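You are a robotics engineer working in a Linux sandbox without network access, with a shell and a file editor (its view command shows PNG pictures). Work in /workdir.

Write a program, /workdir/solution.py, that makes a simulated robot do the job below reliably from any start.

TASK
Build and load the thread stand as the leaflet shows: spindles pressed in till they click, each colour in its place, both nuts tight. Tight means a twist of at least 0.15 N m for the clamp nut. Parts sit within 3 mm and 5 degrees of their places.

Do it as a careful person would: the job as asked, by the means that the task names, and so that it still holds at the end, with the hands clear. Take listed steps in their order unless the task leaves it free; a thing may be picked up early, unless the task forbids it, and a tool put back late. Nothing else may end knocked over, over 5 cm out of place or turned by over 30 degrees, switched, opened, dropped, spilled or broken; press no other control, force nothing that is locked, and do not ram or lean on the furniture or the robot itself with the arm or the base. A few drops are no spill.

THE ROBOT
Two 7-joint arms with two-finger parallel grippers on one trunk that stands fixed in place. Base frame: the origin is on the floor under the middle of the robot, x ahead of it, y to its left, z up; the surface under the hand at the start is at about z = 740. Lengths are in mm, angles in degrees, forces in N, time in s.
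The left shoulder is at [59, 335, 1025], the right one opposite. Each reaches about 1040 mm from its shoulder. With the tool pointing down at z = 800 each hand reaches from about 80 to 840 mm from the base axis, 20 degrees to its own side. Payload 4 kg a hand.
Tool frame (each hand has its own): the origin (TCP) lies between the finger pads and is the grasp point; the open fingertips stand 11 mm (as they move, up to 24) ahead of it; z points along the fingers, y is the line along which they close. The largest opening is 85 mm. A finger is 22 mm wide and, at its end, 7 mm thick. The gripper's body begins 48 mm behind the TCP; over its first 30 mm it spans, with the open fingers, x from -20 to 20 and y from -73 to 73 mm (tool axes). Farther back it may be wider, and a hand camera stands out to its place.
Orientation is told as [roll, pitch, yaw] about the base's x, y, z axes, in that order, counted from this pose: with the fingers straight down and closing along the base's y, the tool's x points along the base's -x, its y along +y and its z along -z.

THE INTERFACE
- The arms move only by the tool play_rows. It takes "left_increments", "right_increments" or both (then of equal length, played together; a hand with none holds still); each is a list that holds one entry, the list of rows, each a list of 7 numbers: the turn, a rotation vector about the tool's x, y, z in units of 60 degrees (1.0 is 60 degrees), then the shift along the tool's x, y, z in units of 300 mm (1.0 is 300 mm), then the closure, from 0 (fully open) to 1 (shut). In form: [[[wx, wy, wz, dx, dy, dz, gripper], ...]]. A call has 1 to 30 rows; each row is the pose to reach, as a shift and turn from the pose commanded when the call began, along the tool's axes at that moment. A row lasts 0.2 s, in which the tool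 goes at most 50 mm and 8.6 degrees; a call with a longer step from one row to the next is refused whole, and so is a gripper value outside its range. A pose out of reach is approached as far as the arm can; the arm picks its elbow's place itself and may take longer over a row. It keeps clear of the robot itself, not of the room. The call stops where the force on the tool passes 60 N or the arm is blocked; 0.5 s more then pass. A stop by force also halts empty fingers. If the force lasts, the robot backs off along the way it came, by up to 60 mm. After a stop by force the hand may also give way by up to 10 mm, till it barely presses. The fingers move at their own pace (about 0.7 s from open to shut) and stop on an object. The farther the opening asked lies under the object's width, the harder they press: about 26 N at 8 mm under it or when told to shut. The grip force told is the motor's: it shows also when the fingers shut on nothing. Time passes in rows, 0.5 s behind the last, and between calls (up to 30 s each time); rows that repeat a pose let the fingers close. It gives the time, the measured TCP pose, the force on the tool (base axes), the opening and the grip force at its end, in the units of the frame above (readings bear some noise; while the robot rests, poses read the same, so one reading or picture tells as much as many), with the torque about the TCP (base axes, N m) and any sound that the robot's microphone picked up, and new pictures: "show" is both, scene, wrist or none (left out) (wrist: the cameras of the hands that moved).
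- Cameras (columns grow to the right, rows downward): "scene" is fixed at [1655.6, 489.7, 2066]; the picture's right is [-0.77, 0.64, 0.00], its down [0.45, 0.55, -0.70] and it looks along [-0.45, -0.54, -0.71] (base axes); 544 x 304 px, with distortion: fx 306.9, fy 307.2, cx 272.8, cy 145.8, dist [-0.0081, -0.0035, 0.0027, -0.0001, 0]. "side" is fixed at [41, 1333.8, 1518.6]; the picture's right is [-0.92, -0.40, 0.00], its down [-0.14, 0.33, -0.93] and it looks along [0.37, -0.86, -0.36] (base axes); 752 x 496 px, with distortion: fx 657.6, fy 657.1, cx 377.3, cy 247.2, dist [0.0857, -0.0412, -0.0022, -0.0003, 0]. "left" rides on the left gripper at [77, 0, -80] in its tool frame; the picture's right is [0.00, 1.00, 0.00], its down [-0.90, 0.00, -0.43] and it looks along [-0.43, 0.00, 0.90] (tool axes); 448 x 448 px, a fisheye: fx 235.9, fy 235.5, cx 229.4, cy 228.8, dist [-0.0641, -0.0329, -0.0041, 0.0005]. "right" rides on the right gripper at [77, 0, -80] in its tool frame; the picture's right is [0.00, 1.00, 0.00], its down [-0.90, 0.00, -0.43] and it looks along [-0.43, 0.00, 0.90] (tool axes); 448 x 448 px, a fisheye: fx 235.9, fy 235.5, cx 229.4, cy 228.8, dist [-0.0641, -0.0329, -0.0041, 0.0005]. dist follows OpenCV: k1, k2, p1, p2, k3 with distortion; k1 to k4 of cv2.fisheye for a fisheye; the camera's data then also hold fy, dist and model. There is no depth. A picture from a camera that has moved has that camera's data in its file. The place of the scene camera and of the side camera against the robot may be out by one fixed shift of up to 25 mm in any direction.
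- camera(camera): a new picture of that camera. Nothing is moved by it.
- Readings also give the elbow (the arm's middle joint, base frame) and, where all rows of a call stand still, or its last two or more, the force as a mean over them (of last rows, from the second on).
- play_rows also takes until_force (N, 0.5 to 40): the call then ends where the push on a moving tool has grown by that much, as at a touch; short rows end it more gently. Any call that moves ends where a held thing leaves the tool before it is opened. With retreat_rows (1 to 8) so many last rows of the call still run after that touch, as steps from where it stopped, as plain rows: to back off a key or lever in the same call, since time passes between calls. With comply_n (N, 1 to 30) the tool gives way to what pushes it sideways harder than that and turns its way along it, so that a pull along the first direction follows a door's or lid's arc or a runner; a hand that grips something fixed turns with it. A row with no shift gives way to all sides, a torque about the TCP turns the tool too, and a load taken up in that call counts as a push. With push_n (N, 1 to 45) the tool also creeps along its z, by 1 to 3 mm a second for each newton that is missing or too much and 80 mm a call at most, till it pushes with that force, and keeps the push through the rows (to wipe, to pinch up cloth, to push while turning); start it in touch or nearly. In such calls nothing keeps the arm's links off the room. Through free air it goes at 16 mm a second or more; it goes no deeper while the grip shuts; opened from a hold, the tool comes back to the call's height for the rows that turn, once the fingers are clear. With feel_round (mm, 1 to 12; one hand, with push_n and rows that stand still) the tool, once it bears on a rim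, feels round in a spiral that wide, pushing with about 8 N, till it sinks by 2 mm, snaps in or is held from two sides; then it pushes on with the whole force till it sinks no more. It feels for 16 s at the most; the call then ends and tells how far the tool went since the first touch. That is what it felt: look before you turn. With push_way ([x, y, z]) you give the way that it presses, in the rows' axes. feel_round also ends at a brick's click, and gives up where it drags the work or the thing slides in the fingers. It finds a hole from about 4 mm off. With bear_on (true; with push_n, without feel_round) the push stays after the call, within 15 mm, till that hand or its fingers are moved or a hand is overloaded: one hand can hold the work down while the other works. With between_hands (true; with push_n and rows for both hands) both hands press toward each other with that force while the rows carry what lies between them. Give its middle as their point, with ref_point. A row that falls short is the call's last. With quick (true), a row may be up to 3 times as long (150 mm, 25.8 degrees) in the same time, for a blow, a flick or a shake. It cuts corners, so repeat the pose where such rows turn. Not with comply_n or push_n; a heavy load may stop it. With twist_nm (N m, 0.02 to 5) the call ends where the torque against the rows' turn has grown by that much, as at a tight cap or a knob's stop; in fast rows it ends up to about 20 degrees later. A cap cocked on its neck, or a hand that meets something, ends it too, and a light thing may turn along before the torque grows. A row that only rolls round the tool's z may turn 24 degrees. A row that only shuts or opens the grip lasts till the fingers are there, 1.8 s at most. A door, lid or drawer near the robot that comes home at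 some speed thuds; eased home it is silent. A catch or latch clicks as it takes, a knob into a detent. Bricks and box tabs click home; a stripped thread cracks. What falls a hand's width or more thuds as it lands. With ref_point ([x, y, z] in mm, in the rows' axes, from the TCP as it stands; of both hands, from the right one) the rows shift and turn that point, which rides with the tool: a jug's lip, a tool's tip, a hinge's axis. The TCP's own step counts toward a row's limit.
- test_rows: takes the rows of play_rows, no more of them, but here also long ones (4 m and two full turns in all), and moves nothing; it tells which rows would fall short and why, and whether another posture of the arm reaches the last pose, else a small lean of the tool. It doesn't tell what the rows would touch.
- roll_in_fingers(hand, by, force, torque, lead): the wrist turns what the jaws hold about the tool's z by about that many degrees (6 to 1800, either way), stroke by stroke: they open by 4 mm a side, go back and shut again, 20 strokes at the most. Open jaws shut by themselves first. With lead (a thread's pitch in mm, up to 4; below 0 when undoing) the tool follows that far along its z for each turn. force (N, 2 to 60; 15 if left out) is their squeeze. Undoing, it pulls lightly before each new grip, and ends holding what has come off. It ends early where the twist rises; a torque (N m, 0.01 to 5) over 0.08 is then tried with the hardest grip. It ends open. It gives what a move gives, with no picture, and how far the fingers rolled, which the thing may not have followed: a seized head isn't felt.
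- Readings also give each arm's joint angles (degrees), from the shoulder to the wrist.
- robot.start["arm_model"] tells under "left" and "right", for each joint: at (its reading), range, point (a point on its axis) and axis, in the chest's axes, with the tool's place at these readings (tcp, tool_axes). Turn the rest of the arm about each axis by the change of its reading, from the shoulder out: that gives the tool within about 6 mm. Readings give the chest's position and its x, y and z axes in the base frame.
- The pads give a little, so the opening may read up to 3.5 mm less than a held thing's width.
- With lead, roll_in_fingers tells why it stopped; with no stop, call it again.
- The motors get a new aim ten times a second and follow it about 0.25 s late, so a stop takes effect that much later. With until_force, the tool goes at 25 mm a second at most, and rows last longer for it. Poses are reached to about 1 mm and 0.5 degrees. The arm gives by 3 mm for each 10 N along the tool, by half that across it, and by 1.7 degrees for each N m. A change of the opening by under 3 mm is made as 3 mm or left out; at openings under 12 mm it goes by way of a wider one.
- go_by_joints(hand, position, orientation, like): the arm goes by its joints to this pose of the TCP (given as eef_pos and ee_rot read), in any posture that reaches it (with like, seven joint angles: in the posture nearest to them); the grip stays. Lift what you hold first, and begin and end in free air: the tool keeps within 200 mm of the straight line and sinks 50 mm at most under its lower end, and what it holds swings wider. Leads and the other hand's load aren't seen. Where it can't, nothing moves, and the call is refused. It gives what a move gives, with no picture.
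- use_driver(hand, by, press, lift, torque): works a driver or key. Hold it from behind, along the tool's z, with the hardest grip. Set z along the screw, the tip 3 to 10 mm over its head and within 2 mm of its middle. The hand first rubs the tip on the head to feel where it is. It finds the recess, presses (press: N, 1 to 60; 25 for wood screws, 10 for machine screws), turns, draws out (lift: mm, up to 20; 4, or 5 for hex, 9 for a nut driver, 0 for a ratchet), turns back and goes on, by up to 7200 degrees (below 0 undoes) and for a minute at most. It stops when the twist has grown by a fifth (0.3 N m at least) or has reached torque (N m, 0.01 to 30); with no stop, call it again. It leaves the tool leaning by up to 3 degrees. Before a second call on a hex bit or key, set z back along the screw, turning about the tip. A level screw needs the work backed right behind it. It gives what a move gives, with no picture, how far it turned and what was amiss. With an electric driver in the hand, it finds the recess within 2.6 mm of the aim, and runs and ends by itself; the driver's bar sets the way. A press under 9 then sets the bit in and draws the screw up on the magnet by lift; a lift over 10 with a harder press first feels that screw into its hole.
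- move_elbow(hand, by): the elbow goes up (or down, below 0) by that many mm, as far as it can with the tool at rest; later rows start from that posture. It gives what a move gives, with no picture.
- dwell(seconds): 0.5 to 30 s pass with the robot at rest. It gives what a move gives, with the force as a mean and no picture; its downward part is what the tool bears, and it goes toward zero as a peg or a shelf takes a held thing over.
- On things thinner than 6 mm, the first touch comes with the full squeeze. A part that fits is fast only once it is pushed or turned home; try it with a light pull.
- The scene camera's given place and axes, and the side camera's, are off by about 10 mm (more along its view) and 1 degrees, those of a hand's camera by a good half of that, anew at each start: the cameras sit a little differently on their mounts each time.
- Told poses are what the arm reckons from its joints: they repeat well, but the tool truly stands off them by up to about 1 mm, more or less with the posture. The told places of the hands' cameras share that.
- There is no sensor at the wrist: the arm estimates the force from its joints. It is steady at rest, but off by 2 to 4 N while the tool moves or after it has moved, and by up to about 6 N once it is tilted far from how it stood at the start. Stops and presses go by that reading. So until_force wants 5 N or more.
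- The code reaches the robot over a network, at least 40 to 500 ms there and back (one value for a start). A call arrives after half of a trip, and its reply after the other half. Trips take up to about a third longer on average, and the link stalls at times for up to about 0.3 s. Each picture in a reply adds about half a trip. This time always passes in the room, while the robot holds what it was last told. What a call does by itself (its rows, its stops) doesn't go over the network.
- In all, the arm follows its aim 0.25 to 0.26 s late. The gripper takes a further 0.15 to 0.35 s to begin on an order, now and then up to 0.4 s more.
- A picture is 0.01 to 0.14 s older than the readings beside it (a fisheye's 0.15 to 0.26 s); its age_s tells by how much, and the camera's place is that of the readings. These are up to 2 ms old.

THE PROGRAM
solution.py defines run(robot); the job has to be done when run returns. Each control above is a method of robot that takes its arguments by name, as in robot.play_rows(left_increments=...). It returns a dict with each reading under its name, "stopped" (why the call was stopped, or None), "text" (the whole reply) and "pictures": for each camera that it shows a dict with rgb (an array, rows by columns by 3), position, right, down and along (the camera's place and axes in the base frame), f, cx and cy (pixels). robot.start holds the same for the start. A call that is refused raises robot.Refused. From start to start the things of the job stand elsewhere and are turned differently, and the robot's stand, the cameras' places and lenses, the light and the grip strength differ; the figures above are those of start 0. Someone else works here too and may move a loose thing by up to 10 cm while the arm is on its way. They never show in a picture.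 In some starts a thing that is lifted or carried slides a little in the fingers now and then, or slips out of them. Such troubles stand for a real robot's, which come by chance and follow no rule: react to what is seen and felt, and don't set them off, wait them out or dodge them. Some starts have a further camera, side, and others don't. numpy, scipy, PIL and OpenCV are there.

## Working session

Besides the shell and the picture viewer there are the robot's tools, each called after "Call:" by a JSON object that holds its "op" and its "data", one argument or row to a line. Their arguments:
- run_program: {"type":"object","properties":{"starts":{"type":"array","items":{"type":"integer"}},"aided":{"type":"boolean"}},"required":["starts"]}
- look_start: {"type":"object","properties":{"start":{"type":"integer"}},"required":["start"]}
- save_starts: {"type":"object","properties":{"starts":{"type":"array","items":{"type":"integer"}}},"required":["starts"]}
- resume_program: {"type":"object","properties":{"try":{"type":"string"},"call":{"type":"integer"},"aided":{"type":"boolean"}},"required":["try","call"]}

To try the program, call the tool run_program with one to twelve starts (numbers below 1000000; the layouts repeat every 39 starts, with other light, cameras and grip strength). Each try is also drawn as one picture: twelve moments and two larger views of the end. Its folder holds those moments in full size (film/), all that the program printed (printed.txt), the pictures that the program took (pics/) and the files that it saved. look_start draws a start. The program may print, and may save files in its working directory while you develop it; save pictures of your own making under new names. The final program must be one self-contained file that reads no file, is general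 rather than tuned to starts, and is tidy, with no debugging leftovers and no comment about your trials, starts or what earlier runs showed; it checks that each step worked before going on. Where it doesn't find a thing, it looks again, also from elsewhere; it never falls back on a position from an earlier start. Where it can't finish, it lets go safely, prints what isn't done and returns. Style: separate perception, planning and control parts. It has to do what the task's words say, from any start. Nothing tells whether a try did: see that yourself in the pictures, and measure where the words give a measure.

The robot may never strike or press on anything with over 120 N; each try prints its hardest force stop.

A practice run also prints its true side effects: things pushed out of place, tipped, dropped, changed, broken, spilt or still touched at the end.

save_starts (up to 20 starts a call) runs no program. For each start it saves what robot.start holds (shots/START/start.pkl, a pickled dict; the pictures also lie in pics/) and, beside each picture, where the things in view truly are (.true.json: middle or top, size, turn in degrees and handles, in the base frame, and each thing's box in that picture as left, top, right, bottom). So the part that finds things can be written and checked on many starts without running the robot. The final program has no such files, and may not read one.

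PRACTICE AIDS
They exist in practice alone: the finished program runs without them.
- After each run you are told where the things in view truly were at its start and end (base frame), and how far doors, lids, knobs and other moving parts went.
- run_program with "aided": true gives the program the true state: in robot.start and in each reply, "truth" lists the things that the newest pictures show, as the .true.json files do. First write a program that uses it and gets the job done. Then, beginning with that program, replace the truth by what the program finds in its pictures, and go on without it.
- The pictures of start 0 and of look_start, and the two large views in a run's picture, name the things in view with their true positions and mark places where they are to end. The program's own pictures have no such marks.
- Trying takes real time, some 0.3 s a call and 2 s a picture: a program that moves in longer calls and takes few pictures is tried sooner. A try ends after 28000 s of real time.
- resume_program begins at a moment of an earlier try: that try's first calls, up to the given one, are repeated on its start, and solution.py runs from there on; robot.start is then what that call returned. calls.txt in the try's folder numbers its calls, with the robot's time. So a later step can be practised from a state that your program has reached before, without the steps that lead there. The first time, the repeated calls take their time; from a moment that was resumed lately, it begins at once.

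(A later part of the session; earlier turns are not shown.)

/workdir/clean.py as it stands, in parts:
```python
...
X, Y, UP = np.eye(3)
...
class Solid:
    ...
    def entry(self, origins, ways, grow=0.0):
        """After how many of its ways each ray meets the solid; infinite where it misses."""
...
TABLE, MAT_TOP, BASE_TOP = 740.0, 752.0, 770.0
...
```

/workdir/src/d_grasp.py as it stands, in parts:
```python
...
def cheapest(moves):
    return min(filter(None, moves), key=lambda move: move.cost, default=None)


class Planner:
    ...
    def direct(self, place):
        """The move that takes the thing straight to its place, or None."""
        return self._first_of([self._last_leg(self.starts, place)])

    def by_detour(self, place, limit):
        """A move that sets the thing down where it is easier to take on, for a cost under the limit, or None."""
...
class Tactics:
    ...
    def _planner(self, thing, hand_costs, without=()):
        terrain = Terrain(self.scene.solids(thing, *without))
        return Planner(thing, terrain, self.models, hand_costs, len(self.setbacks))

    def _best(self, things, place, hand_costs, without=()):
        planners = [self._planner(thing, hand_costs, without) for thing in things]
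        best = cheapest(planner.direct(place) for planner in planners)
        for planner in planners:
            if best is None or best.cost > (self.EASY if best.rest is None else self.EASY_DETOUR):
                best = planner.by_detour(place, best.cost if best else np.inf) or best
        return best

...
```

```bash
cd /workdir && cat mock.py | head -150
```

```text
# kinematic mock with a plain renderer: exercises the whole program's logic
import sys,os,time,importlib
from common import *
sys.path.insert(0,'/workdir')
seed=int(sys.argv[1]); trouble=float(sys.argv[2]) if len(sys.argv)>2 else 0
os.makedirs(f'/workdir/tmp/m{seed}',exist_ok=True); os.chdir(f'/workdir/tmp/m{seed}')
import solution as S
from solution import *
del print
rng=np.random.default_rng(seed)
COL={'red':(165,68,66),'yellow':(205,170,40),'blue':(65,85,160),'green':(65,130,65),'purple':(110,70,140),'teal':(60,140,136),'wood':(210,172,118),'grey':(130,130,130),'dark':(38,38,38),'pale':(205,205,205),'paper':(225,225,225),'orange':(230,135,70)}
NAMES={'spindle':'cone spindle','bobbin':'spare bobbin','nut':'clamp nut','guide bar':'thread guide bar','post':'square post'}
class Robot:
    class Refused(Exception): pass
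    def __init__(s,n):
        s.start=load(n); s.cam={h:s.start['pictures'][h] for h in HANDS}; s.o={k:v for k,v in s.start.items() if k not in('pictures','arm_model')}; s.o['time']=0
        s.m={h:ArmModel(s.start,h) for h in HANDS}; s.q={h:np.array(s.o[h+'_joint angles']) for h in HANDS}; s.T={h:s.m[h].forward(s.q[h])[0] for h in HANDS}
        s.gap={h:85. for h in HANDS}; s.held={h:None for h in HANDS}; s.turns={}; s.rays={}
        bar=[t for t in truth(n) if 'bar' in t['name']][0]; C=np.array(bar['centre'])+[153,0,4]; C[2]=770; s.B=pose_of(C); at=lambda x,y,z: pose_of((C[0]+x,C[1]+y,z))
        s.fix=[(q.moved(s.B),c) for q,c in [(MAT,'grey'),(RACK,'wood'),(HOLDER,'wood'),*[(q,'wood') for q in BAR_RESTS],*[(q,'paper') for q in LEAFLET],*[(q,'teal') for q in BASE.solids],*zip(BASE.extras,('paper','orange','pale'))]]
        s.things=[Thing(k,s.B@p) for k,p in STORES]
        K={k.name:k for k in [*CONES,SPINDLE,NUT,BOBBIN]}
        if n in DS and seed<39: s.things+=[Thing(K[a],p) for a,p,_ in pickle.load(open(f'/workdir/tmp/found{n}.pkl','rb')) if a in K]
        else:
            for t in truth(n) if seed<39 else []:
                k=K.get({v:a for a,v in NAMES.items()}.get(t['name'],t['name'].replace('mini ','')))
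                if k:
                    u=Thing(k,resting(k,t['tilt'],t['yaw']-90 if k is SPINDLE else 90)); u.pose=shifted(u.pose,t['centre']-u.middle); s.things.append(u)
            for k,side in [(c,1) for c in CONES]+[(BOBBIN,1)]+[(SPINDLE,-1)]*6+[(NUT,-1)]*2:
                if sum(t.kind is k for t in s.things)>=sum(q.kind is k for q in STEPS): continue
                while True:
                    p=C+(rng.uniform(-190,170),side*rng.uniform(130,400),0); tilt=rng.choice([106]*6+[39]) if k is SPINDLE else k.tilts[1]*(rng.random()<0.15)
                    t=Thing(k,shifted(resting(k,tilt,rng.uniform(0,360),752),p*(1,1,0)))
                    if s.terrain().height(apply(t.pose,k.skin),16).max()<753: s.things.append(t); break
        s.mount={h:np.r_[rng.normal(0,4,3),rng.normal(0,.4,3)] for h in HANDS}
    def solids(s,wo=None): return [Scene.TABLE_TOP]+[q for q,_ in s.fix]+[q for t in s.things if t is not wo for q in t.solids]
    def terrain(s,wo=None): return Terrain(s.solids(wo))
    def out(s,h,stopped=None,text=''):
        T=s.T[h]; s.o[h+'_eef_pos']=T[:3,3].copy(); s.o[h+'_ee_rot']=Rotation.from_matrix(T[:3,:3]@TOOL_DOWN).as_euler('xyz',degrees=True); s.o[h+'_joint angles']=s.q[h]; s.o[h+'_finger_gap']=round(s.gap[h],1)
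        s.o['text']=text+(stopped or ''); s.o['stopped']=stopped; return dict(s.o)
    def place_of(s,t,tol):
        for st in STEPS:
            P=s.B@st.place
            if st.kind is t.kind and norm((t.like(P)-P)[:2,3])<tol and t.like(P)[2,3]<P[2,3]+70 and t.like(P)[2,3]>P[2,3]-8: return P
    def floor(s,t,ter,tol=1.6):
        P=s.place_of(t,tol)
        if P is not None: return t.like(P)[2,3]-P[2,3]-(6 if t.kind is NUT and s.turns.get(t,0)<2100 else 0)
        if t.kind is POST and t.tilt<5 and min(norm((t.pose[:3,3]-(s.B@p)[:3,3])[:2]) for _,p in STORES[:2])<2: return t.pose[2,3]-752
        if t.kind is BAR and t.pose[2,3]<790: return t.pose[2,3]-762
        return ter.room(t.pose[None],[(t.kind.skin,0,0)])[0]
    def goto(s,h,T):
        s.T[h]=T; s.q[h]=s.m[h].settle(s.q[h],T,2)
        if s.held[h]: s.held[h][0].pose=T@s.held[h][1]
    def fall(s,t,scatter=0):
        P=s.place_of(t,1.6)
        if P is not None and not scatter: t.pose=shifted(t.pose,-s.floor(t,None)*UP); return
        if not scatter and (t.kind is BAR or t.kind is POST and t.tilt<5): t.pose=shifted(t.pose,-s.floor(t,s.terrain(t))*UP); return
        k=t.kind; tilt=t.tilt if not(k.reversible and t.tilt>90) else 180-t.tilt; az=angle_about(UP,X,t.pose[:3,2]); ter=s.terrain(t); m=t.middle
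        tilt=rng.choice([106] if k is SPINDLE else [90] if k is POST else k.tilts) if scatter else (0 if tilt<60 else 90) if k.reversible else min(k.tilts,key=lambda a:abs(a-tilt))
        for i in range(500):
            t.pose=shifted(resting(k,tilt,rng.uniform(0,360) if scatter else az,0),(m+rng.normal(0,scatter*(1+i/100),3))*(1,1,0)); g=ter.height(apply(t.pose,k.skin),2*bool(scatter))
            if not scatter or np.ptp(g)<1 and round(g.max()) in(752,770): break
        t.pose=shifted(t.pose,g.max()*UP)
    def play_rows(s,until_force=None,push_n=None,push_way=None,feel_round=None,**kw):
        h='left' if 'left_increments' in kw else 'right'; T0=s.T[h]; rows=kw[h+'_increments'][0]; assert 1<=len(rows)<=30; s.o['time']+=0.8; want=85*(1-rows[-1][6]); text=''
        t=s.held[h][0] if s.held[h] else None; ter=s.terrain(t)
        if t and want>s.gap[h]: s.held[h]=None; s.fall(t); t=None
        if not t:
            if want<s.gap[h]:
                for u in s.things:
                    p=apply(inverse(T0)@u.pose,skin_of(u.kind.solids,2)); tip=fingertip(u.kind.grips[0].width); c=(abs(p[:,0])<11)&(abs(p[:,1])<s.gap[h]/2)&(p[:,2]<tip)&(p[:,2]>tip-37)
                    if c.any() and want<4:
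                        H=inverse(T0)@u.pose; H[1,3]-=(p[c,1].max()+p[c,1].min())/2; s.held[h]=(u,H); want=min((g.width for g in u.kind.grips),key=lambda w:abs(w-np.ptp(p[c,1]))); t=u; ter=s.terrain(u); break
            s.gap[h]=want
        if push_n:
            s.o['time']+=1.2; P=s.place_of(t,4.5 if feel_round else 1.6) if t else None
            if P is not None:
                s.goto(h,shifted(T0,(P-t.like(P))[:3,3]*(1,1,0))); s.goto(h,shifted(s.T[h],-s.floor(t,ter)*UP)); text=''
            return s.out(h,'it sank' if P is not None else None,text)
        for r in rows:
            T=nudged(T0,np.r_[np.array(r[3:6])*300,np.array(r[:3])*60]); d=inverse(s.T[h])@T; v=turn_vector(d)
            assert norm(d[:3,3])<=50 and (norm(v)<=8.6 or norm(v[:2])<0.1 and norm(v)<24),(d,v)
            s.goto(h,T); s.o['time']+=0.2
            if s.m[h].spare(s.q[h])<0: S.log('MOCK joint limit',s.q[h].round())
            if t:
                f=s.floor(t,ter)
                if f<0 and until_force: s.goto(h,shifted(T,-f*UP)); return s.out(h,'the force on the tool changed','heard: snap' if t.kind is SPINDLE and until_force>20 and s.place_of(t,1.6) is not None else '')
                if f<-2.5 and norm(d[:2,3])>1 and d[2,3]>0: S.log('MOCK carried thing hits',round(f,1))
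                if not until_force and len(rows)>4 and rng.random()<trouble*0.01:
                    s.held[h]=None; s.gap[h]=0; s.fall(t,30); S.log('MOCK dropped',t.middle.round(),round(t.tilt)); return s.out(h,'the held thing left the tool')
            f=ter.room(T[None],[(p,0,0) for p,_,_ in hand_shape(round(s.gap[h]))])[0]
            if f<-1 and (norm(d[:2,3])>6 or f>-8 or t): S.log('MOCK hand hits',round(f,1))
        if not t and len(rows)>6 and rng.random()<trouble*0.1:
            u=min(s.things,key=lambda u:norm(u.middle-s.T[h][:3,3]))
            if s.place_of(u,3) is None and u.kind not in(POST,BAR): s.fall(u,45); S.log('MOCK moved',u.kind.name,u.middle.round(),round(u.tilt))
        return s.out(h)
    def roll_in_fingers(s,hand,by,lead=0,torque=None):
        t=min(s.things,key=lambda u:norm(u.middle-s.T[hand][:3,3])); s.held[hand]=None; s.gap[hand]=38; n=min(1000,2170-s.turns.get(t,0)); s.turns[t]=s.turns.get(t,0)+n; s.o['time']+=60
        t.pose=shifted(t.pose,-n/360*UP); s.goto(hand,shifted(s.T[hand],-n/360*lead*UP)); return s.out(hand,'the twist at the wrist rose' if n<1000 else None,f'fingers rolled: {n}\n')
    def go_by_joints(s,hand,position,orientation,like):
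        s.q[hand]=np.array(like); s.goto(hand,s.m[hand].forward(s.q[hand])[0]); S.log('MOCK go_by_joints'); return s.out(hand)
    def camera(s,camera):
        c=dict(s.cam[camera]); T=s.T[camera]; told=T@pose_of(LENS_IN_TOOL,np.array([[0,1,0],[-.9026,0,-.4305],[-.4305,0,.9026]]).T); P=nudged(told,s.mount[camera])
        if camera not in s.rays:
            o=(grid(np.arange(448),np.arange(448))[:,::-1]-(c['cx'],c['cy']))/(c['f'],c['fy']); a=np.linspace(0,1.25,200); th=np.interp(norm(o),a*np.polyval(np.r_[c['dist'][::-1],1],a*a),a)
            s.rays[camera]=np.c_[unit(o)*np.sin(th)[:,None],np.cos(th)]
        W=s.rays[camera]@P[:3,:3].T; e=P[:3,3]; Z=np.where(W[:,2]<-.01,(740-e[2])/W[:,2],1e5); I=np.tile(np.array(COL['wood'],float),(len(W),1))
        L=[(q,COL['dark']) for q in [q.moved(T) for q in finger_ends(s.gap[camera])+finger_links(s.gap[camera])+[PALM]]]
        L+=[(q,COL[c]) for q,c in s.fix]+[(Solid(s.B@q.pose,q.half+(0,0,.3),q.radii),(15,15,15)) for q in BASE.openings]
        for t in s.things:
            L+=[(q.moved(t.pose),COL[t.kind.look]) for q in t.kind.solids]+[(Solid(t.pose@q.pose,q.half+(0,0,.3),q.radii),(15,15,15)) for q in t.kind.openings]
        for q,col in L:
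            d=q.pose[:3,3]-e; r=norm(q.half)/norm(d); i=np.flatnonzero(W@unit(d)>np.sqrt(1-r*r)) if r<1 else np.arange(len(W))
            parts=[q] if not q.radii or q.radii[0]==q.radii[1] else [Solid(q.pose@pose_of((0,0,q.half[2]*(2*k-4)/5)),np.array([rr,rr,q.half[2]/5]),(rr,rr)) for k in range(5) for rr in [q.radii[0]+(q.radii[1]-q.radii[0])*(k+.5)/5]]
            for p in parts:
                z=p.entry(e,W[i]); k=(z<Z[i])&(z>0); j=i[k]; Z[j]=z[k]; loc=apply(inverse(p.pose),e+W[j]*z[k,None]); top=abs(abs(loc[:,2])-p.half[2])<0.01
                I[j]=np.array(col)*np.where(top&(len(parts)==1),1,.8)[:,None]
        im=cv2.GaussianBlur(I.reshape(448,448,3),(0,0),.7)+rng.normal(0,1.5,(448,448,3)); s.o['time']+=.3
        c.update(rgb=np.clip(im,0,255).astype(np.uint8),position=told[:3,3],right=told[:3,0],down=told[:3,1],along=told[:3,2])
        return {'pictures':{camera:c},'truth':[dict(name=NAMES.get(t.kind.name,t.kind.name.replace('cone','mini cone')),centre=t.middle.round(1).tolist(),tilt=round(t.tilt)) for t in s.things]}
r=Robot(seed%39); t=time.time()
if os.environ.get('ORACLE'):
    class V: n=0
    def pic(self,arm): v=V(); v.tool=arm.measured; v.hand=arm.hand; return v
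    def fb(self,v): self.base=r.B; self.loose=[Thing(k,r.B@p) for k,p in STORES]; return True
    def cal(self,h,v): self.bases[h]=r.B; return True
    def fp(self,v,kinds,c,h,shunned=(),least=0):
        n=len(self.loose)
        for t in r.things:
            if t.kind in kinds and self.lacking(t.kind) and (abs(t.middle-c)[:2]<h).all() and all(norm(u.middle-t.middle)>8 for u in self.loose+self.built): self.loose.append(Thing(t.kind,t.pose.copy(),1))
        return self.loose[n:]
    def rc(self,th,v):
        t=min(r.things,key=lambda u:norm(u.middle-th.middle)); ok=norm(t.middle-th.middle)<8
        if ok: th.pose=t.pose.copy()
        return ok
    Lookout.picture=pic; Scene.find_base=fb; Scene.calibrate=cal; Scene.find_parts=fp; Scene.recheck=rc; Scene.follow_base=lambda *a:None; S.nearest_views=lambda v,p,n:v[:n]
    Scene.shows_in_place=lambda s,th,v:any(norm(u.middle-th.middle)<3 for u in r.things); S.hold_in=lambda v,k,h:h; S._print=lambda *a:None
S.run(r)
print(seed,'time',round(r.o['time']),'real',round(time.time()-t),'placed',sum(r.place_of(u,2) is not None for u in r.things),'of',len(r.things))
```

```bash
cd /workdir && cat src/c_scene.py; cat P.py
```

```text
class Scene:
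    """What is known of the table: the base with its fixtures, the loose parts and those that are built in."""
    TABLE_TOP = box((-200, 1400), (-1000, 1000), (TABLE - 40, TABLE))
    WORKPLACE, WORKPLACE_HALF = np.array([550.0, 0.0, MAT_TOP]), (400, 700)

    def __init__(self):
        self.mounts = {hand: np.zeros(6) for hand in HANDS}
        self.base, self.bases = None, {}
        self.loose, self.built = [], []

    def view(self, picture, hand, tool, gap):
        middle = self.WORKPLACE if self.base is None else self.base[:3, 3]
        bench = middle * (1, 1, 0) + grid(spread(-200, 120, 20), spread(-400, 400, 20), (MAT_TOP,))
        return View(picture, hand, tool, gap, self.mounts[hand], bench)

    def placed(self, fixtures):
        return [] if self.base is None else [solid.moved(self.base) for solid in fixtures]

    def solids(self, *without):
        things = [thing for thing in self.built + self.loose if thing not in without]
        return [self.TABLE_TOP, *self.placed(FIXTURES), *(solid for thing in things for solid in thing.solids)]

    def candidates(self, kind):
        return [thing for thing in self.loose if thing.kind is kind]

    def lacking(self, kind):
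        """How many things of a kind are not accounted for."""
        return sum(step.kind is kind for step in STEPS) - sum(thing.kind is kind for thing in self.loose + self.built)

    def is_on_base(self, thing):
        return (np.abs(apply(inverse(self.base), thing.middle)[:2]) < (85, 150)).all()

    def _base_in(self, views):
        """The base's pose by its outline, and which way round it stands by its orange seat, or None."""
        base = Search(views, self.WORKPLACE, self.WORKPLACE_HALF, step=5.0).footprint(BASE, BASE_TOP)
        poses = base.pose @ BASE.symmetries
        orange = [max(np.mean(view.sample(view.image, view.project(apply(pose, SEAT + 12 * circle(12)))) @ (1, 0, -1))
                      for view in views) for pose in poses]
        return poses[np.argmax(orange)] if base.support > 0.3 and np.ptp(orange) > 0.12 else None

    def _rebase(self, base):
        """Takes a new pose of the base; all that is on its mat goes along."""
        for thing in self.loose + self.built:
            thing.pose, thing.views = base @ inverse(self.base) @ thing.pose, []
        self.base = base

    def find_base(self, views):
        """Finds the base roughly. Returns whether it did. The long parts are looked for first in their stores."""
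        self.base = self._base_in(views)
        if self.base is not None:
            self.loose = [Thing(kind, self.base @ pose) for kind, pose in STORES]
        return self.base is not None

    def calibrate(self, hand, views):
        """Finds how a hand's camera is mounted and where that hand has the base. Returns whether it did."""
        result = calibrate([view for view in views if view.hand == hand], self.base)
        if result:
            self.bases[hand], self.mounts[hand] = result
            self._rebase(blend(self.bases[hand], self.base, 0.5 * (len(self.bases) - 1)))
        return bool(result)

    def follow_base(self, views):
        """Notes from one hand's views if the mat has been moved."""
        base, before = self._base_in(views), self.bases[views[0].hand]
        if base is not None and norm(apply(base, SOCKETS) - apply(before, SOCKETS)).max() > 2.5:
            motion = base @ inverse(before)
            self.bases = {hand: motion @ pose for hand, pose in self.bases.items()}
            self._rebase(motion @ self.base)

    def find_parts(self, views, kinds, centre, half, shunned=(), least=DOUBTFUL):
        """Looks within an area, outside the shunned solids, for what is lacking of these kinds. Returns that."""
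        search, known = Search(views, centre, half), len(self.loose)
        search.rule_out([*shunned, *self.placed([HOLDER, *LEAFLET])])
        for thing in self.loose + self.built:
            search.rule_out(thing.solids if thing.middle[2] < LOOSE_TOP + 20 else [])
        floors = [self.TABLE_TOP, *self.placed([MAT, RACK, BASE.solids[0]])]
        ground = height_under(floors, search.cells + POST_TOP * UP)
        for kind in filter(self.lacking, kinds):
            stored = [self.base @ pose for other, pose in STORES if other is kind]
            found = (search.long_things(kind, stored, self.solids()) if kind.is_long
                     else search.round_things(kind, self.lacking(kind), self.solids(), ground))
            for thing in (thing for thing in found if thing.support > least):
                self.loose.append(thing)
                search.rule_out(thing.solids if thing.support > LIKELY else [])
        return self.loose[known:]

    def recheck(self, thing, view):
        """Fits a loose thing to a fresh view as well. Returns whether that bears it out."""
        others, views = self.solids(thing), [view, *thing.views[:3]]
        options = [settled(thing, views, others)]
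        if options[0].support < SURE and not thing.kind.is_long:
            places = thing.middle * (1, 1, 0) + level_shifts(15)
            options += guesses(thing.kind, views, places, height_under(others, places[::6] + thing.middle[2] * UP))
        seen = likeliest(options, views, others)
        if seen and fitted(seen, [view], np.full(6, 0.3), others, reaches=(2,)).support > FAINT:
            thing.pose, thing.support, thing.views = seen.pose, seen.support, views
        return view in thing.views

    def shows_in_place(self, thing, views):
        """Whether the views show a part where it is meant to be."""
        seen = fitted(thing, views, (1.5, 1.5, 1.5, 1, 1, 1), self.solids(thing))
        return seen.support > DOUBTFUL and norm(seen.middle - thing.middle) < 3.5
# offline access to the program's parts
import sys,time
from common import *
exec(''.join(open('/workdir/src/'+f).read() for f in ('a_geometry.py','b_hand.py','b_kit.py','c_sight.py','c_scene.py','d_motion.py','d_grasp.py')))
np.set_printoptions(precision=2,suppress=True,linewidth=200)
def views_of(s):
    d=data(s); bench=d['C']+grid(np.arange(-200,121,20),np.arange(-400,401,20),(-18,))
    V=[]
    for sh in d['shots']:
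        v=View(sh['pic'],sh['hand'],sh['tool'],sh['gap'],np.zeros(6),bench); v.tag=sh['tag']; v.side=sh['hand']; V.append(v)
    return d,V
def draw(view,things,centre=None,r=40,size=240,txt=None):
    c=view.project(things[0].middle if centre is None else centre); k=size/(2*r)
    M=np.array([[k,0,size/2-k*c[0]],[0,k,size/2-k*c[1]]]); im=cv2.warpAffine(view.rgb,M,(size,size),flags=cv2.INTER_CUBIC)
    for t in things:
        p,_,_=outline(t.kind,apply(inverse(t.pose),view.eye),3.0)
        for u in (view.project(apply(t.pose,p))-c)*k+size/2: cv2.circle(im,(int(round(u[0])),int(round(u[1]))),1,(0,255,0),-1)
    return label(im,txt) if txt is not None else im
def calibrated(s):
    d,V=views_of(s); f=f'/workdir/tmp/cal{s}.pkl'
    try: M=pickle.load(open(f,'rb'))
    except OSError:
        M={h:calibrate([v for v in V if v.side==h],pose_of(d['C'])) for h in HANDS}; pickle.dump(M,open(f,'wb'))
    for v in V: v.remount(M[v.side][1])
    return d,V,M
KINDS={k.name:k for k in [*CONES,SPINDLE,NUT,BOBBIN,POST,BAR,BASE]}
def dev(path):
    if isinstance(path,int): path=sorted(glob.glob(f'/workdir/runs/*_start{path}'))[-1]
    D=pickle.load(open(path+'/dev.pkl','rb')); D['path']=path; return D
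def scene_of(e):
    sc=Scene(); sc.base,sc.bases,sc.mounts=e['base'],e['bases'],e['mounts']; mk=lambda L:[Thing(KINDS[a],p,s) for a,p,s in L]
    sc.loose=mk(e['loose']); sc.built=mk(e['built']); return sc
def view_of(D,n,sc):
    v=D['views'][n]; p=dict(v['pic']); p['rgb']=cv2.imdecode(p['png'],1); w=sc.view(p,v['hand'],v['tool'],v['gap']); w.n=n; w.truth=v['truth']; return w
def models_of(s): st=load(s%39); return [ArmModel(st,h) for h in HANDS]
NAMES={'spindle':'cone spindle','bobbin':'spare bobbin','nut':'clamp nut','guide bar':'thread guide bar','post':'square post'}
def true_of(thing,truth):
    n=NAMES.get(thing.kind.name,thing.kind.name.replace('cone','mini cone')); T=[t for t in truth or [] if t['name']==n]
    return min(T,key=lambda t:norm(thing.middle-t['centre'])) if T else None
def err(thing,truth):
    t=true_of(thing,truth)
    return 'no truth' if t is None else '%s tilt %s/%.0f'%((np.array(t['centre'])-thing.middle).round(1).tolist(),t['tilt'],thing.tilt)
```

```bash
cd /workdir && cat src/d_motion.py src/b_hand.py
```

```text
# ======================================================================================
# Planning
# ======================================================================================

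HEADROOM = 10.0


class Terrain:
    """The height of everything on the table as seen from above, in cells of a millimetre."""
    CORNER, CELLS = np.array([100, -800]), (1100, 1600)
    SKY = 2000.0

    def __init__(self, solids, floor=TABLE):
        self.heights = np.full(self.CELLS, floor, np.float32)
        self._widened = {0: self.heights}
        for solid in (solid for solid in solids if solid.corners()[:, 2].max() > floor):
            cells = self._cells(solid.corners())
            (x0, y0), (x1, y1) = cells.min(0), cells.max(0) + 1
            starts = grid(np.arange(x0, x1) + self.CORNER[0], np.arange(y0, y1) + self.CORNER[1], [self.SKY])
            window = self.heights[x0:x1, y0:y1]
            np.maximum(window, self.SKY - solid.entry(starts, -UP).reshape(window.shape), out=window)

    def _cells(self, points):
        return np.clip((points[..., :2] - self.CORNER + 0.5).astype(int), 0, np.subtract(self.CELLS, 1))

    def height(self, points, reach=0):
        """The greatest height within reach of each point."""
        reach = int(round(reach))
        if reach not in self._widened:
            shape = cv2.MORPH_ELLIPSE if reach < 7 else cv2.MORPH_RECT
            self._widened[reach] = cv2.dilate(self.heights, cv2.getStructuringElement(shape, (2 * reach + 1,) * 2))
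        cells = self._cells(points)
        return self._widened[reach][cells[..., 0], cells[..., 1]]

    def room(self, poses, shape, aside=1.0):
        """How far a shape could still sink from each pose, with its side margins scaled by aside."""
        room = np.full(len(poses), np.inf)
        for points, beside, under in shape:
            for part in np.array_split(np.arange(len(poses)), 1 + len(poses) * len(points) // 200000):
                placed = points @ poses[part, :3, :3].transpose(0, 2, 1) + poses[part, None, :3, 3]
                gaps = placed[..., 2] - self.height(placed, aside * beside)
                room[part] = np.minimum(room[part], gaps.min(1) - under)
        return room


class ArmModel:
    """The kinematics of one arm, from the robot's own description of it."""
    SWIVELS = (0, 15, 30, 45, -15, -30)
    LOWEST_ELBOW, NEAREST, FARTHEST_ACROSS = 1020.0, 150.0, 270.0

    def __init__(self, start, hand):
        told = start["arm_model"][hand]
        chest = pose_of(start["chest position"], np.transpose(start["chest axes"]))
        self.side = 1 if hand == "left" else -1
        self.at, self.limits = np.array(told["at"]), np.array(told["range"])
        self.points = apply(chest, told["point"])
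        self.axes = unit(np.array(told["axis"]) @ chest[:3, :3].T)
        self.tool = chest @ pose_of(told["tcp"], np.transpose(told["tool_axes"]))
        self.shoulder, elbow, wrist = self.points[[1, 3, 5]]
        self.upper, self.fore = norm(elbow - self.shoulder), norm(wrist - elbow)
        self.hand = norm(self.tool[:3, 3] - wrist)
        chain = self._chain(elbow, wrist, self.tool)
        self.signs = np.r_[1, np.sign(dot(chain[1:8], self.axes)), 1][:, None]
        self.offsets = self.at - self._twists(chain * self.signs)

    def _chain(self, elbow, wrist, tool):
        """The seven joint axes up to their signs, between a fixed and a tool-borne direction."""
        upper, fore, ahead = unit(elbow - self.shoulder), unit(wrist - elbow), tool[..., :3, 2]
        links = [X, self.axes[0], unit(cross(self.axes[0], upper)), upper,
                 unit(cross(upper, fore)), fore, unit(cross(fore, ahead)), ahead,
                 tool[..., :3, 0]]
        return np.stack(np.broadcast_arrays(*links), axis=-2)

    @staticmethod
    def _twists(chain):
        return angle_about(chain[..., 1:8, :], chain[..., :7, :], chain[..., 2:, :])

    def forward(self, joints):
        """The tool's pose, and a point on each joint's axis and that axis."""
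        motion, points, axes = np.eye(4), [], []
        for point, axis, change in zip(self.points, self.axes, joints - self.at):
            points.append(apply(motion, point))
            axes.append(motion[:3, :3] @ axis)
            motion = motion @ turn_about(point, axis, change)
        return motion @ self.tool, np.array(points), np.array(axes)

    def settle(self, joints, tool, steps=3):
        """The joints nearest to the given ones that put the tool at a pose, as the robot finds them."""
        for _ in range(steps):
            now, points, axes = self.forward(joints)
            jacobian = np.vstack([cross(axes, now[:3, 3] - points).T / 1000, axes.T])
            miss = np.r_[(tool - now)[:3, 3] / 1000, np.radians(turn_vector(tool @ inverse(now)))]
            joints = joints + np.degrees(np.linalg.pinv(jacobian) @ miss)
        return joints

    def spare(self, joints):
        """How many degrees the tightest joint has left, before a limit or a stretched posture."""
        left = np.minimum(joints - self.limits[:, 0], self.limits[:, 1] - joints).min(-1)
        return np.minimum.reduce([left, joints[..., 3] - 12, np.abs(joints[..., 5]) - 12])

    def can_follow(self, joints, poses):
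        """Whether the arm gets through the poses within its limits and with its elbow high."""
        for pose in poses:
            before, joints = joints, self.settle(joints, pose, steps=2)
            if (self.spare(joints) < min(3, self.spare(before) - 1) or np.abs(joints - before).max() > 40
                    or self.forward(joints)[1][3, 2] < self.LOWEST_ELBOW):
                return False
        return True

    def excess(self, tools):
        """How much farther out the wrist would be than it can with the elbow still bent."""
        return norm(tools[:, :3, 3] - self.hand * tools[:, :3, 2] - self.shoulder) - 0.98 * (self.upper + self.fore)

    def within_reach(self, tools):
        """The poses, each leaned about its TCP by as much as it takes to keep the elbow bent."""
        tools = np.array(tools)
        for _ in range(3):
            axes = unit(cross(tools[:, :3, 2], tools[:, :3, 3] - self.shoulder))
            lean = axes * np.maximum(self.excess(tools), 0)[:, None] / self.hand
            tools[:, :3, :3] = Rotation.from_rotvec(lean).as_matrix() @ tools[:, :3, :3]
        return tools

    def postures(self, tools, swivel):
        """Joints and elbow heights for tool poses, with the elbow swung outward by swivel."""
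        wrist = tools[..., :3, 3] - self.hand * tools[..., :3, 2]
        span, line = norm(wrist - self.shoulder)[..., None], unit(wrist - self.shoulder)
        along = (self.upper ** 2 - self.fore ** 2 + span ** 2) / (2 * span)
        outward = unit(cross(UP, line))
        angle = np.radians(swivel)
        bend = np.cos(angle) * cross(line, outward) + np.sin(angle) * self.side * outward
        elbow = self.shoulder + along * line + np.sqrt(np.maximum(self.upper ** 2 - along ** 2, 1)) * bend
        joints = self._twists(self._chain(elbow, wrist, tools) * self.signs) + self.offsets
        return (joints + 180) % 360 - 180, elbow[..., 2]

    def solve(self, tools, then=(), swivels=SWIVELS):
        """For each pose the best joints and their cost, which is infinite out of reach.

        The arm must be able to go on from there to the matching poses in then.
        """
        tools = np.array([tools, *then])
        best, cost = np.zeros((tools.shape[1], 7)), np.full(tools.shape[1], np.inf)
        ends = np.vstack([tools[..., :3, 3], tools[..., :3, 3] - self.hand * tools[..., :3, 2]])
        crowded = ((ends[..., 0] < self.NEAREST) | (self.side * ends[..., 1] < -self.FARTHEST_ACROSS)).any(0)
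        for swivel in swivels:
            joints, heights = self.postures(tools, swivel)
            spare, height = self.spare(joints).min(0), heights[0]
            value = abs(swivel - 7) / 40 + np.maximum(24 - spare, 0) / 8 + np.maximum(1140 - height, 0) / 60
            flips = np.abs(joints - joints[0]).max((0, 2)) > 60
            value[crowded | flips | (spare < 5) | (height < self.LOWEST_ELBOW + 40)] = np.inf
            better = value < cost
            best[better], cost[better] = joints[0, better], value[better]
        return best, cost


def in_steps(poses, shift=40.0, angle=7.5, roll=20.0):
    """The poses that follow the first, thinned out or filled in to steps of at most these sizes."""
    def size(start, end):
        rotation = turn_vector(inverse(start) @ end)
        is_roll = norm(rotation[:2]) < 0.02 and norm((end - start)[:3, 3]) < 3
        return max(norm((end - start)[:3, 3]) / shift, norm(rotation) / (roll if is_roll else angle))

    steps = []
    for start, end in zip(poses, poses[1:]):
        count = max(1, int(np.ceil(size(start, end) - 1e-6)))
        steps += [blend(start, end, (i + 1) / count) for i in range(count)]
    return steps


def way_over(model, poses, shape, terrain):
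    """The poses raised so that the shape clears the terrain, with a lift before and a descent after."""
    poses = np.array(poses)
    heights = poses[:, 2, 3]
    needed = heights - terrain.room(poses, shape, aside=2.0) + HEADROOM
    needed = np.maximum(ndimage.maximum_filter1d(needed, 3), heights)
    level = np.minimum(np.maximum.accumulate(needed), np.maximum.accumulate(needed[::-1])[::-1])
    lift, descent = (shifted(np.tile(poses[end], (4, 1, 1)), np.outer(np.arange(4) / 4 * (level - heights)[end], UP))
                     for end in (0, -1))
    way = model.within_reach([*lift[1:], *shifted(poses, np.outer(level - heights, UP)), *descent[:0:-1]])
    return [poses[0], *way, poses[-1]]


def route(model, joints, start, goal, shape, terrain, then=()):
    """Steps that take the tool over the terrain to the goal, or None if this posture leads nowhere.

    The arm must be able to go on from there through the poses in then.
    """
    joints = model.settle(joints, start)
    ends, costs = zip(*(model.solve(goal[None], swivels=[swivel]) for swivel in model.SWIVELS))
    ends, costs = np.vstack(ends), np.concatenate(costs)
    costs += np.abs(ends - joints).max(1) / 60
    for end in ends[np.argsort(costs)[:min(3, np.isfinite(costs).sum())]]:
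        end = model.settle(end, goal)
        count = max(np.abs(end - joints).max() / 2, norm((goal - start)[:3, 3]) / 8, 2)
        shares = spread(0, 1, 1 / count)
        curved = np.array([model.forward(joints + share * (end - joints))[0] for share in shares])
        curved[0], curved[-1] = start, goal
        straight = curved.copy()
        straight[:, :3, 3] = start[:3, 3] + np.outer(shares, (goal - start)[:3, 3])
        for poses in (straight, curved):
            steps = in_steps(thinned(way_over(model, poses, shape, terrain)))
            if model.can_follow(joints, steps + in_steps([goal, *then])):
                return steps
    return None


def thinned(poses):
    """As few of the poses as still keep to their path."""
    kept, passed = [poses[0]], []
    for pose, following in zip(poses[1:], poses[2:]):
        passed.append(pose)
        line = (following - kept[-1])[:3, 3]
        aside = norm(cross(np.array(passed)[:, :3, 3] - kept[-1][:3, 3], unit(line))).max()
        if norm(line) > 40 or aside > 1.5 or norm(turn_vector(inverse(kept[-1]) @ following)) > 7.5:
            kept.append(pose)
            passed = []
    return kept + [poses[-1]]


def viewpoint(model, joints, target, distance, terrain, sight=-UP, yaws=range(0, 360, 15)):
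    """A tool pose that puts the camera at a distance from the target, looking along sight if it can."""
    outward = unit((target - model.shoulder) * (1, 1, 0))
    tools, costs = [], []
    for lean, extra, yaw in grid((0, 0.2, 0.4, 0.7), (0, 50, 100), yaws):
        ahead = unit(unit(sight) + lean * outward)
        tilt = turn(unit(cross(-UP, ahead)), angle_between(-UP, ahead))
        rotation = (tilt @ turn(UP, yaw))[:3, :3] @ TOOL_DOWN
        tools.append(pose_of(target - (distance + extra) * ahead - rotation @ LENS_IN_TOOL, rotation))
        costs.append(4 * lean + extra / 40)
    tools = np.array(tools)
    ends, effort = model.solve(tools)
    costs = costs + effort + np.abs(ends - joints).max(1) / 60
    for index in np.argsort(costs)[:np.isfinite(costs).sum()]:
        if terrain.room(tools[[index]], hand_shape(FULL_GAP), aside=2.0)[0] > HEADROOM:
            return tools[index]
    return None


# ======================================================================================
# The hand and the kit
# ======================================================================================

FULL_GAP = 85.0
PAD_WIDTH, PAD_LENGTH = 22.0, 37.5
FINGER_MARGINS = (2.5, 1.8)
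LENS_IN_TOOL = np.array([77.0, 0.0, -80.0])
PALM = box((-20, 20), (-32, 32), (-110, -48))
HAND_BODY = [PALM, box((-20, 20), (-73, 73), (-98, -72)), cylinder(43, (-250, -92)),
             box((66, 99), (-22, 22), (-118, -84)), box((30, 90), (-20, 20), (-150, -105)),
             box((-52, -25), (-25, 25), (-123, -87)), box((0, 86), (-48, 48), (-174, -143)),
             cylinder(62, (-370, -250))]


def fingertip(gap):
    """How far the fingertips stand ahead of the TCP at an opening."""
    return np.sqrt(57.15 ** 2 - (gap / 2 - 4.9) ** 2) - 32.6


def both_sides(solids):
    return solids + [solid.moved(turn(UP, 180)) for solid in solids]


def finger_ends(gap):
    y, tip = gap / 2, fingertip(gap)
    return both_sides([box((-PAD_WIDTH / 2, PAD_WIDTH / 2), (y, y + 7.5), (tip - PAD_LENGTH, tip)),
                       beam((0, y + 7, tip - 7), (0, y + 10, tip - 44), 18, 9)])


def finger_links(gap):
    y, tip = gap / 2, fingertip(gap)
    return both_sides([beam((0, y + 10, tip - 42), (0, y + 26, tip - 50), 24, 13),
                       beam((0, y + 23, tip - 43), (0, 67, -86), 28, 14),
                       beam((0, y + 8, tip - 37), (0, 13, -88), 39, 13)])


def skin_of(solids, spacing):
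    return np.vstack([solid.skin(spacing) for solid in solids])


@lru_cache(maxsize=None)
def hand_shape(gap, coarse=False):
    """Points on the hand, in groups with the room that each wants beside it and under it."""
    wide = 5 if coarse else 1
    return ((skin_of(finger_ends(gap), 4.5 * wide), *FINGER_MARGINS),
            (skin_of(finger_links(gap), 9 * wide), 5.0, 3.0),
            (skin_of(HAND_BODY[:-1], 16 * wide), 10.0, 7.0),
            (skin_of(HAND_BODY[-1:], 28 * wide), 20.0, 15.0))
```

```bash
cd /workdir && python3 - <<'E'
import re
p='src/d_motion.py'; s=open(p).read()
s=s.replace('''    SKY = 2000.0

    def __init__(self, solids, floor=TABLE):
        self.heights = np.full(self.CELLS, floor, np.float32)
        self._widened = {0: self.heights}
''','''    SKY, GRAIN = 2000.0, 0.05

    def __init__(self, solids, floor=TABLE):
        heights = np.full(self.CELLS, floor, np.float32)
''')
s=s.replace('''            window = self.heights[x0:x1, y0:y1]
            np.maximum(window, self.SKY - solid.entry(starts, -UP).reshape(window.shape), out=window)
''','''            window = heights[x0:x1, y0:y1]
            np.maximum(window, self.SKY - solid.entry(starts, -UP).reshape(window.shape), out=window)
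        self._widened = {0: np.uint16(heights / self.GRAIN + 0.5)}
''')
s=s.replace('''cv2.dilate(self.heights, cv2.getStructuringElement(shape, (2 * reach + 1,) * 2))''','''cv2.dilate(self._widened[0], cv2.getStructuringElement(shape, (2 * reach + 1,) * 2))''')
s=s.replace('''        return self._widened[reach][cells[..., 0], cells[..., 1]]''','''        return self.GRAIN * self._widened[reach][cells[..., 0], cells[..., 1]]''')
open(p,'w').write(s)
p='src/d_grasp.py'; s=open(p).read()
s=s.replace('''        planners = [self._planner(thing, hand_costs, without) for thing in things]
        best = cheapest(planner.direct(place) for planner in planners)
        for planner in planners:
            if best is None or best.cost > (self.EASY if best.rest is None else self.EASY_DETOUR):
                best = planner.by_detour(place, best.cost if best else np.inf) or best
''','''        best = cheapest(self._planner(thing, hand_costs, without).direct(place) for thing in things)
        for thing in things:
            if best is None or best.cost > (self.EASY if best.rest is None else self.EASY_DETOUR):
                best = self._planner(thing, hand_costs, without).by_detour(place, best.cost if best else np.inf) or best
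''')
open(p,'w').write(s)
E
grep -n "\.heights" src/*.py; export OMP_NUM_THREADS=1; timeout 500 python3 t34.py 2 p | head -14
```

```text
base 123
search 20 kept 109 peak 155 rss 276
plan spindle 1 kept 1 peak 66 rss 228
plan spindle 2 kept -1 peak 65 rss 228
plan spindle 3 kept 0 peak 103 rss 228
plan spindle 3 kept -1 peak 65 rss 228
plan spindle 4 kept 2 peak 113 rss 242
plan spindle 4 kept -1 peak 65 rss 228
plan spindle 5 kept 0 peak 111 rss 228
plan spindle 5 kept -1 peak 65 rss 228
plan spindle 6 kept 0 peak 111 rss 228
plan spindle 6 kept -1 peak 65 rss 228
plan the bobbin kept 1 peak 65 rss 228
plan the red cone kept 1 peak 65 rss 259
```

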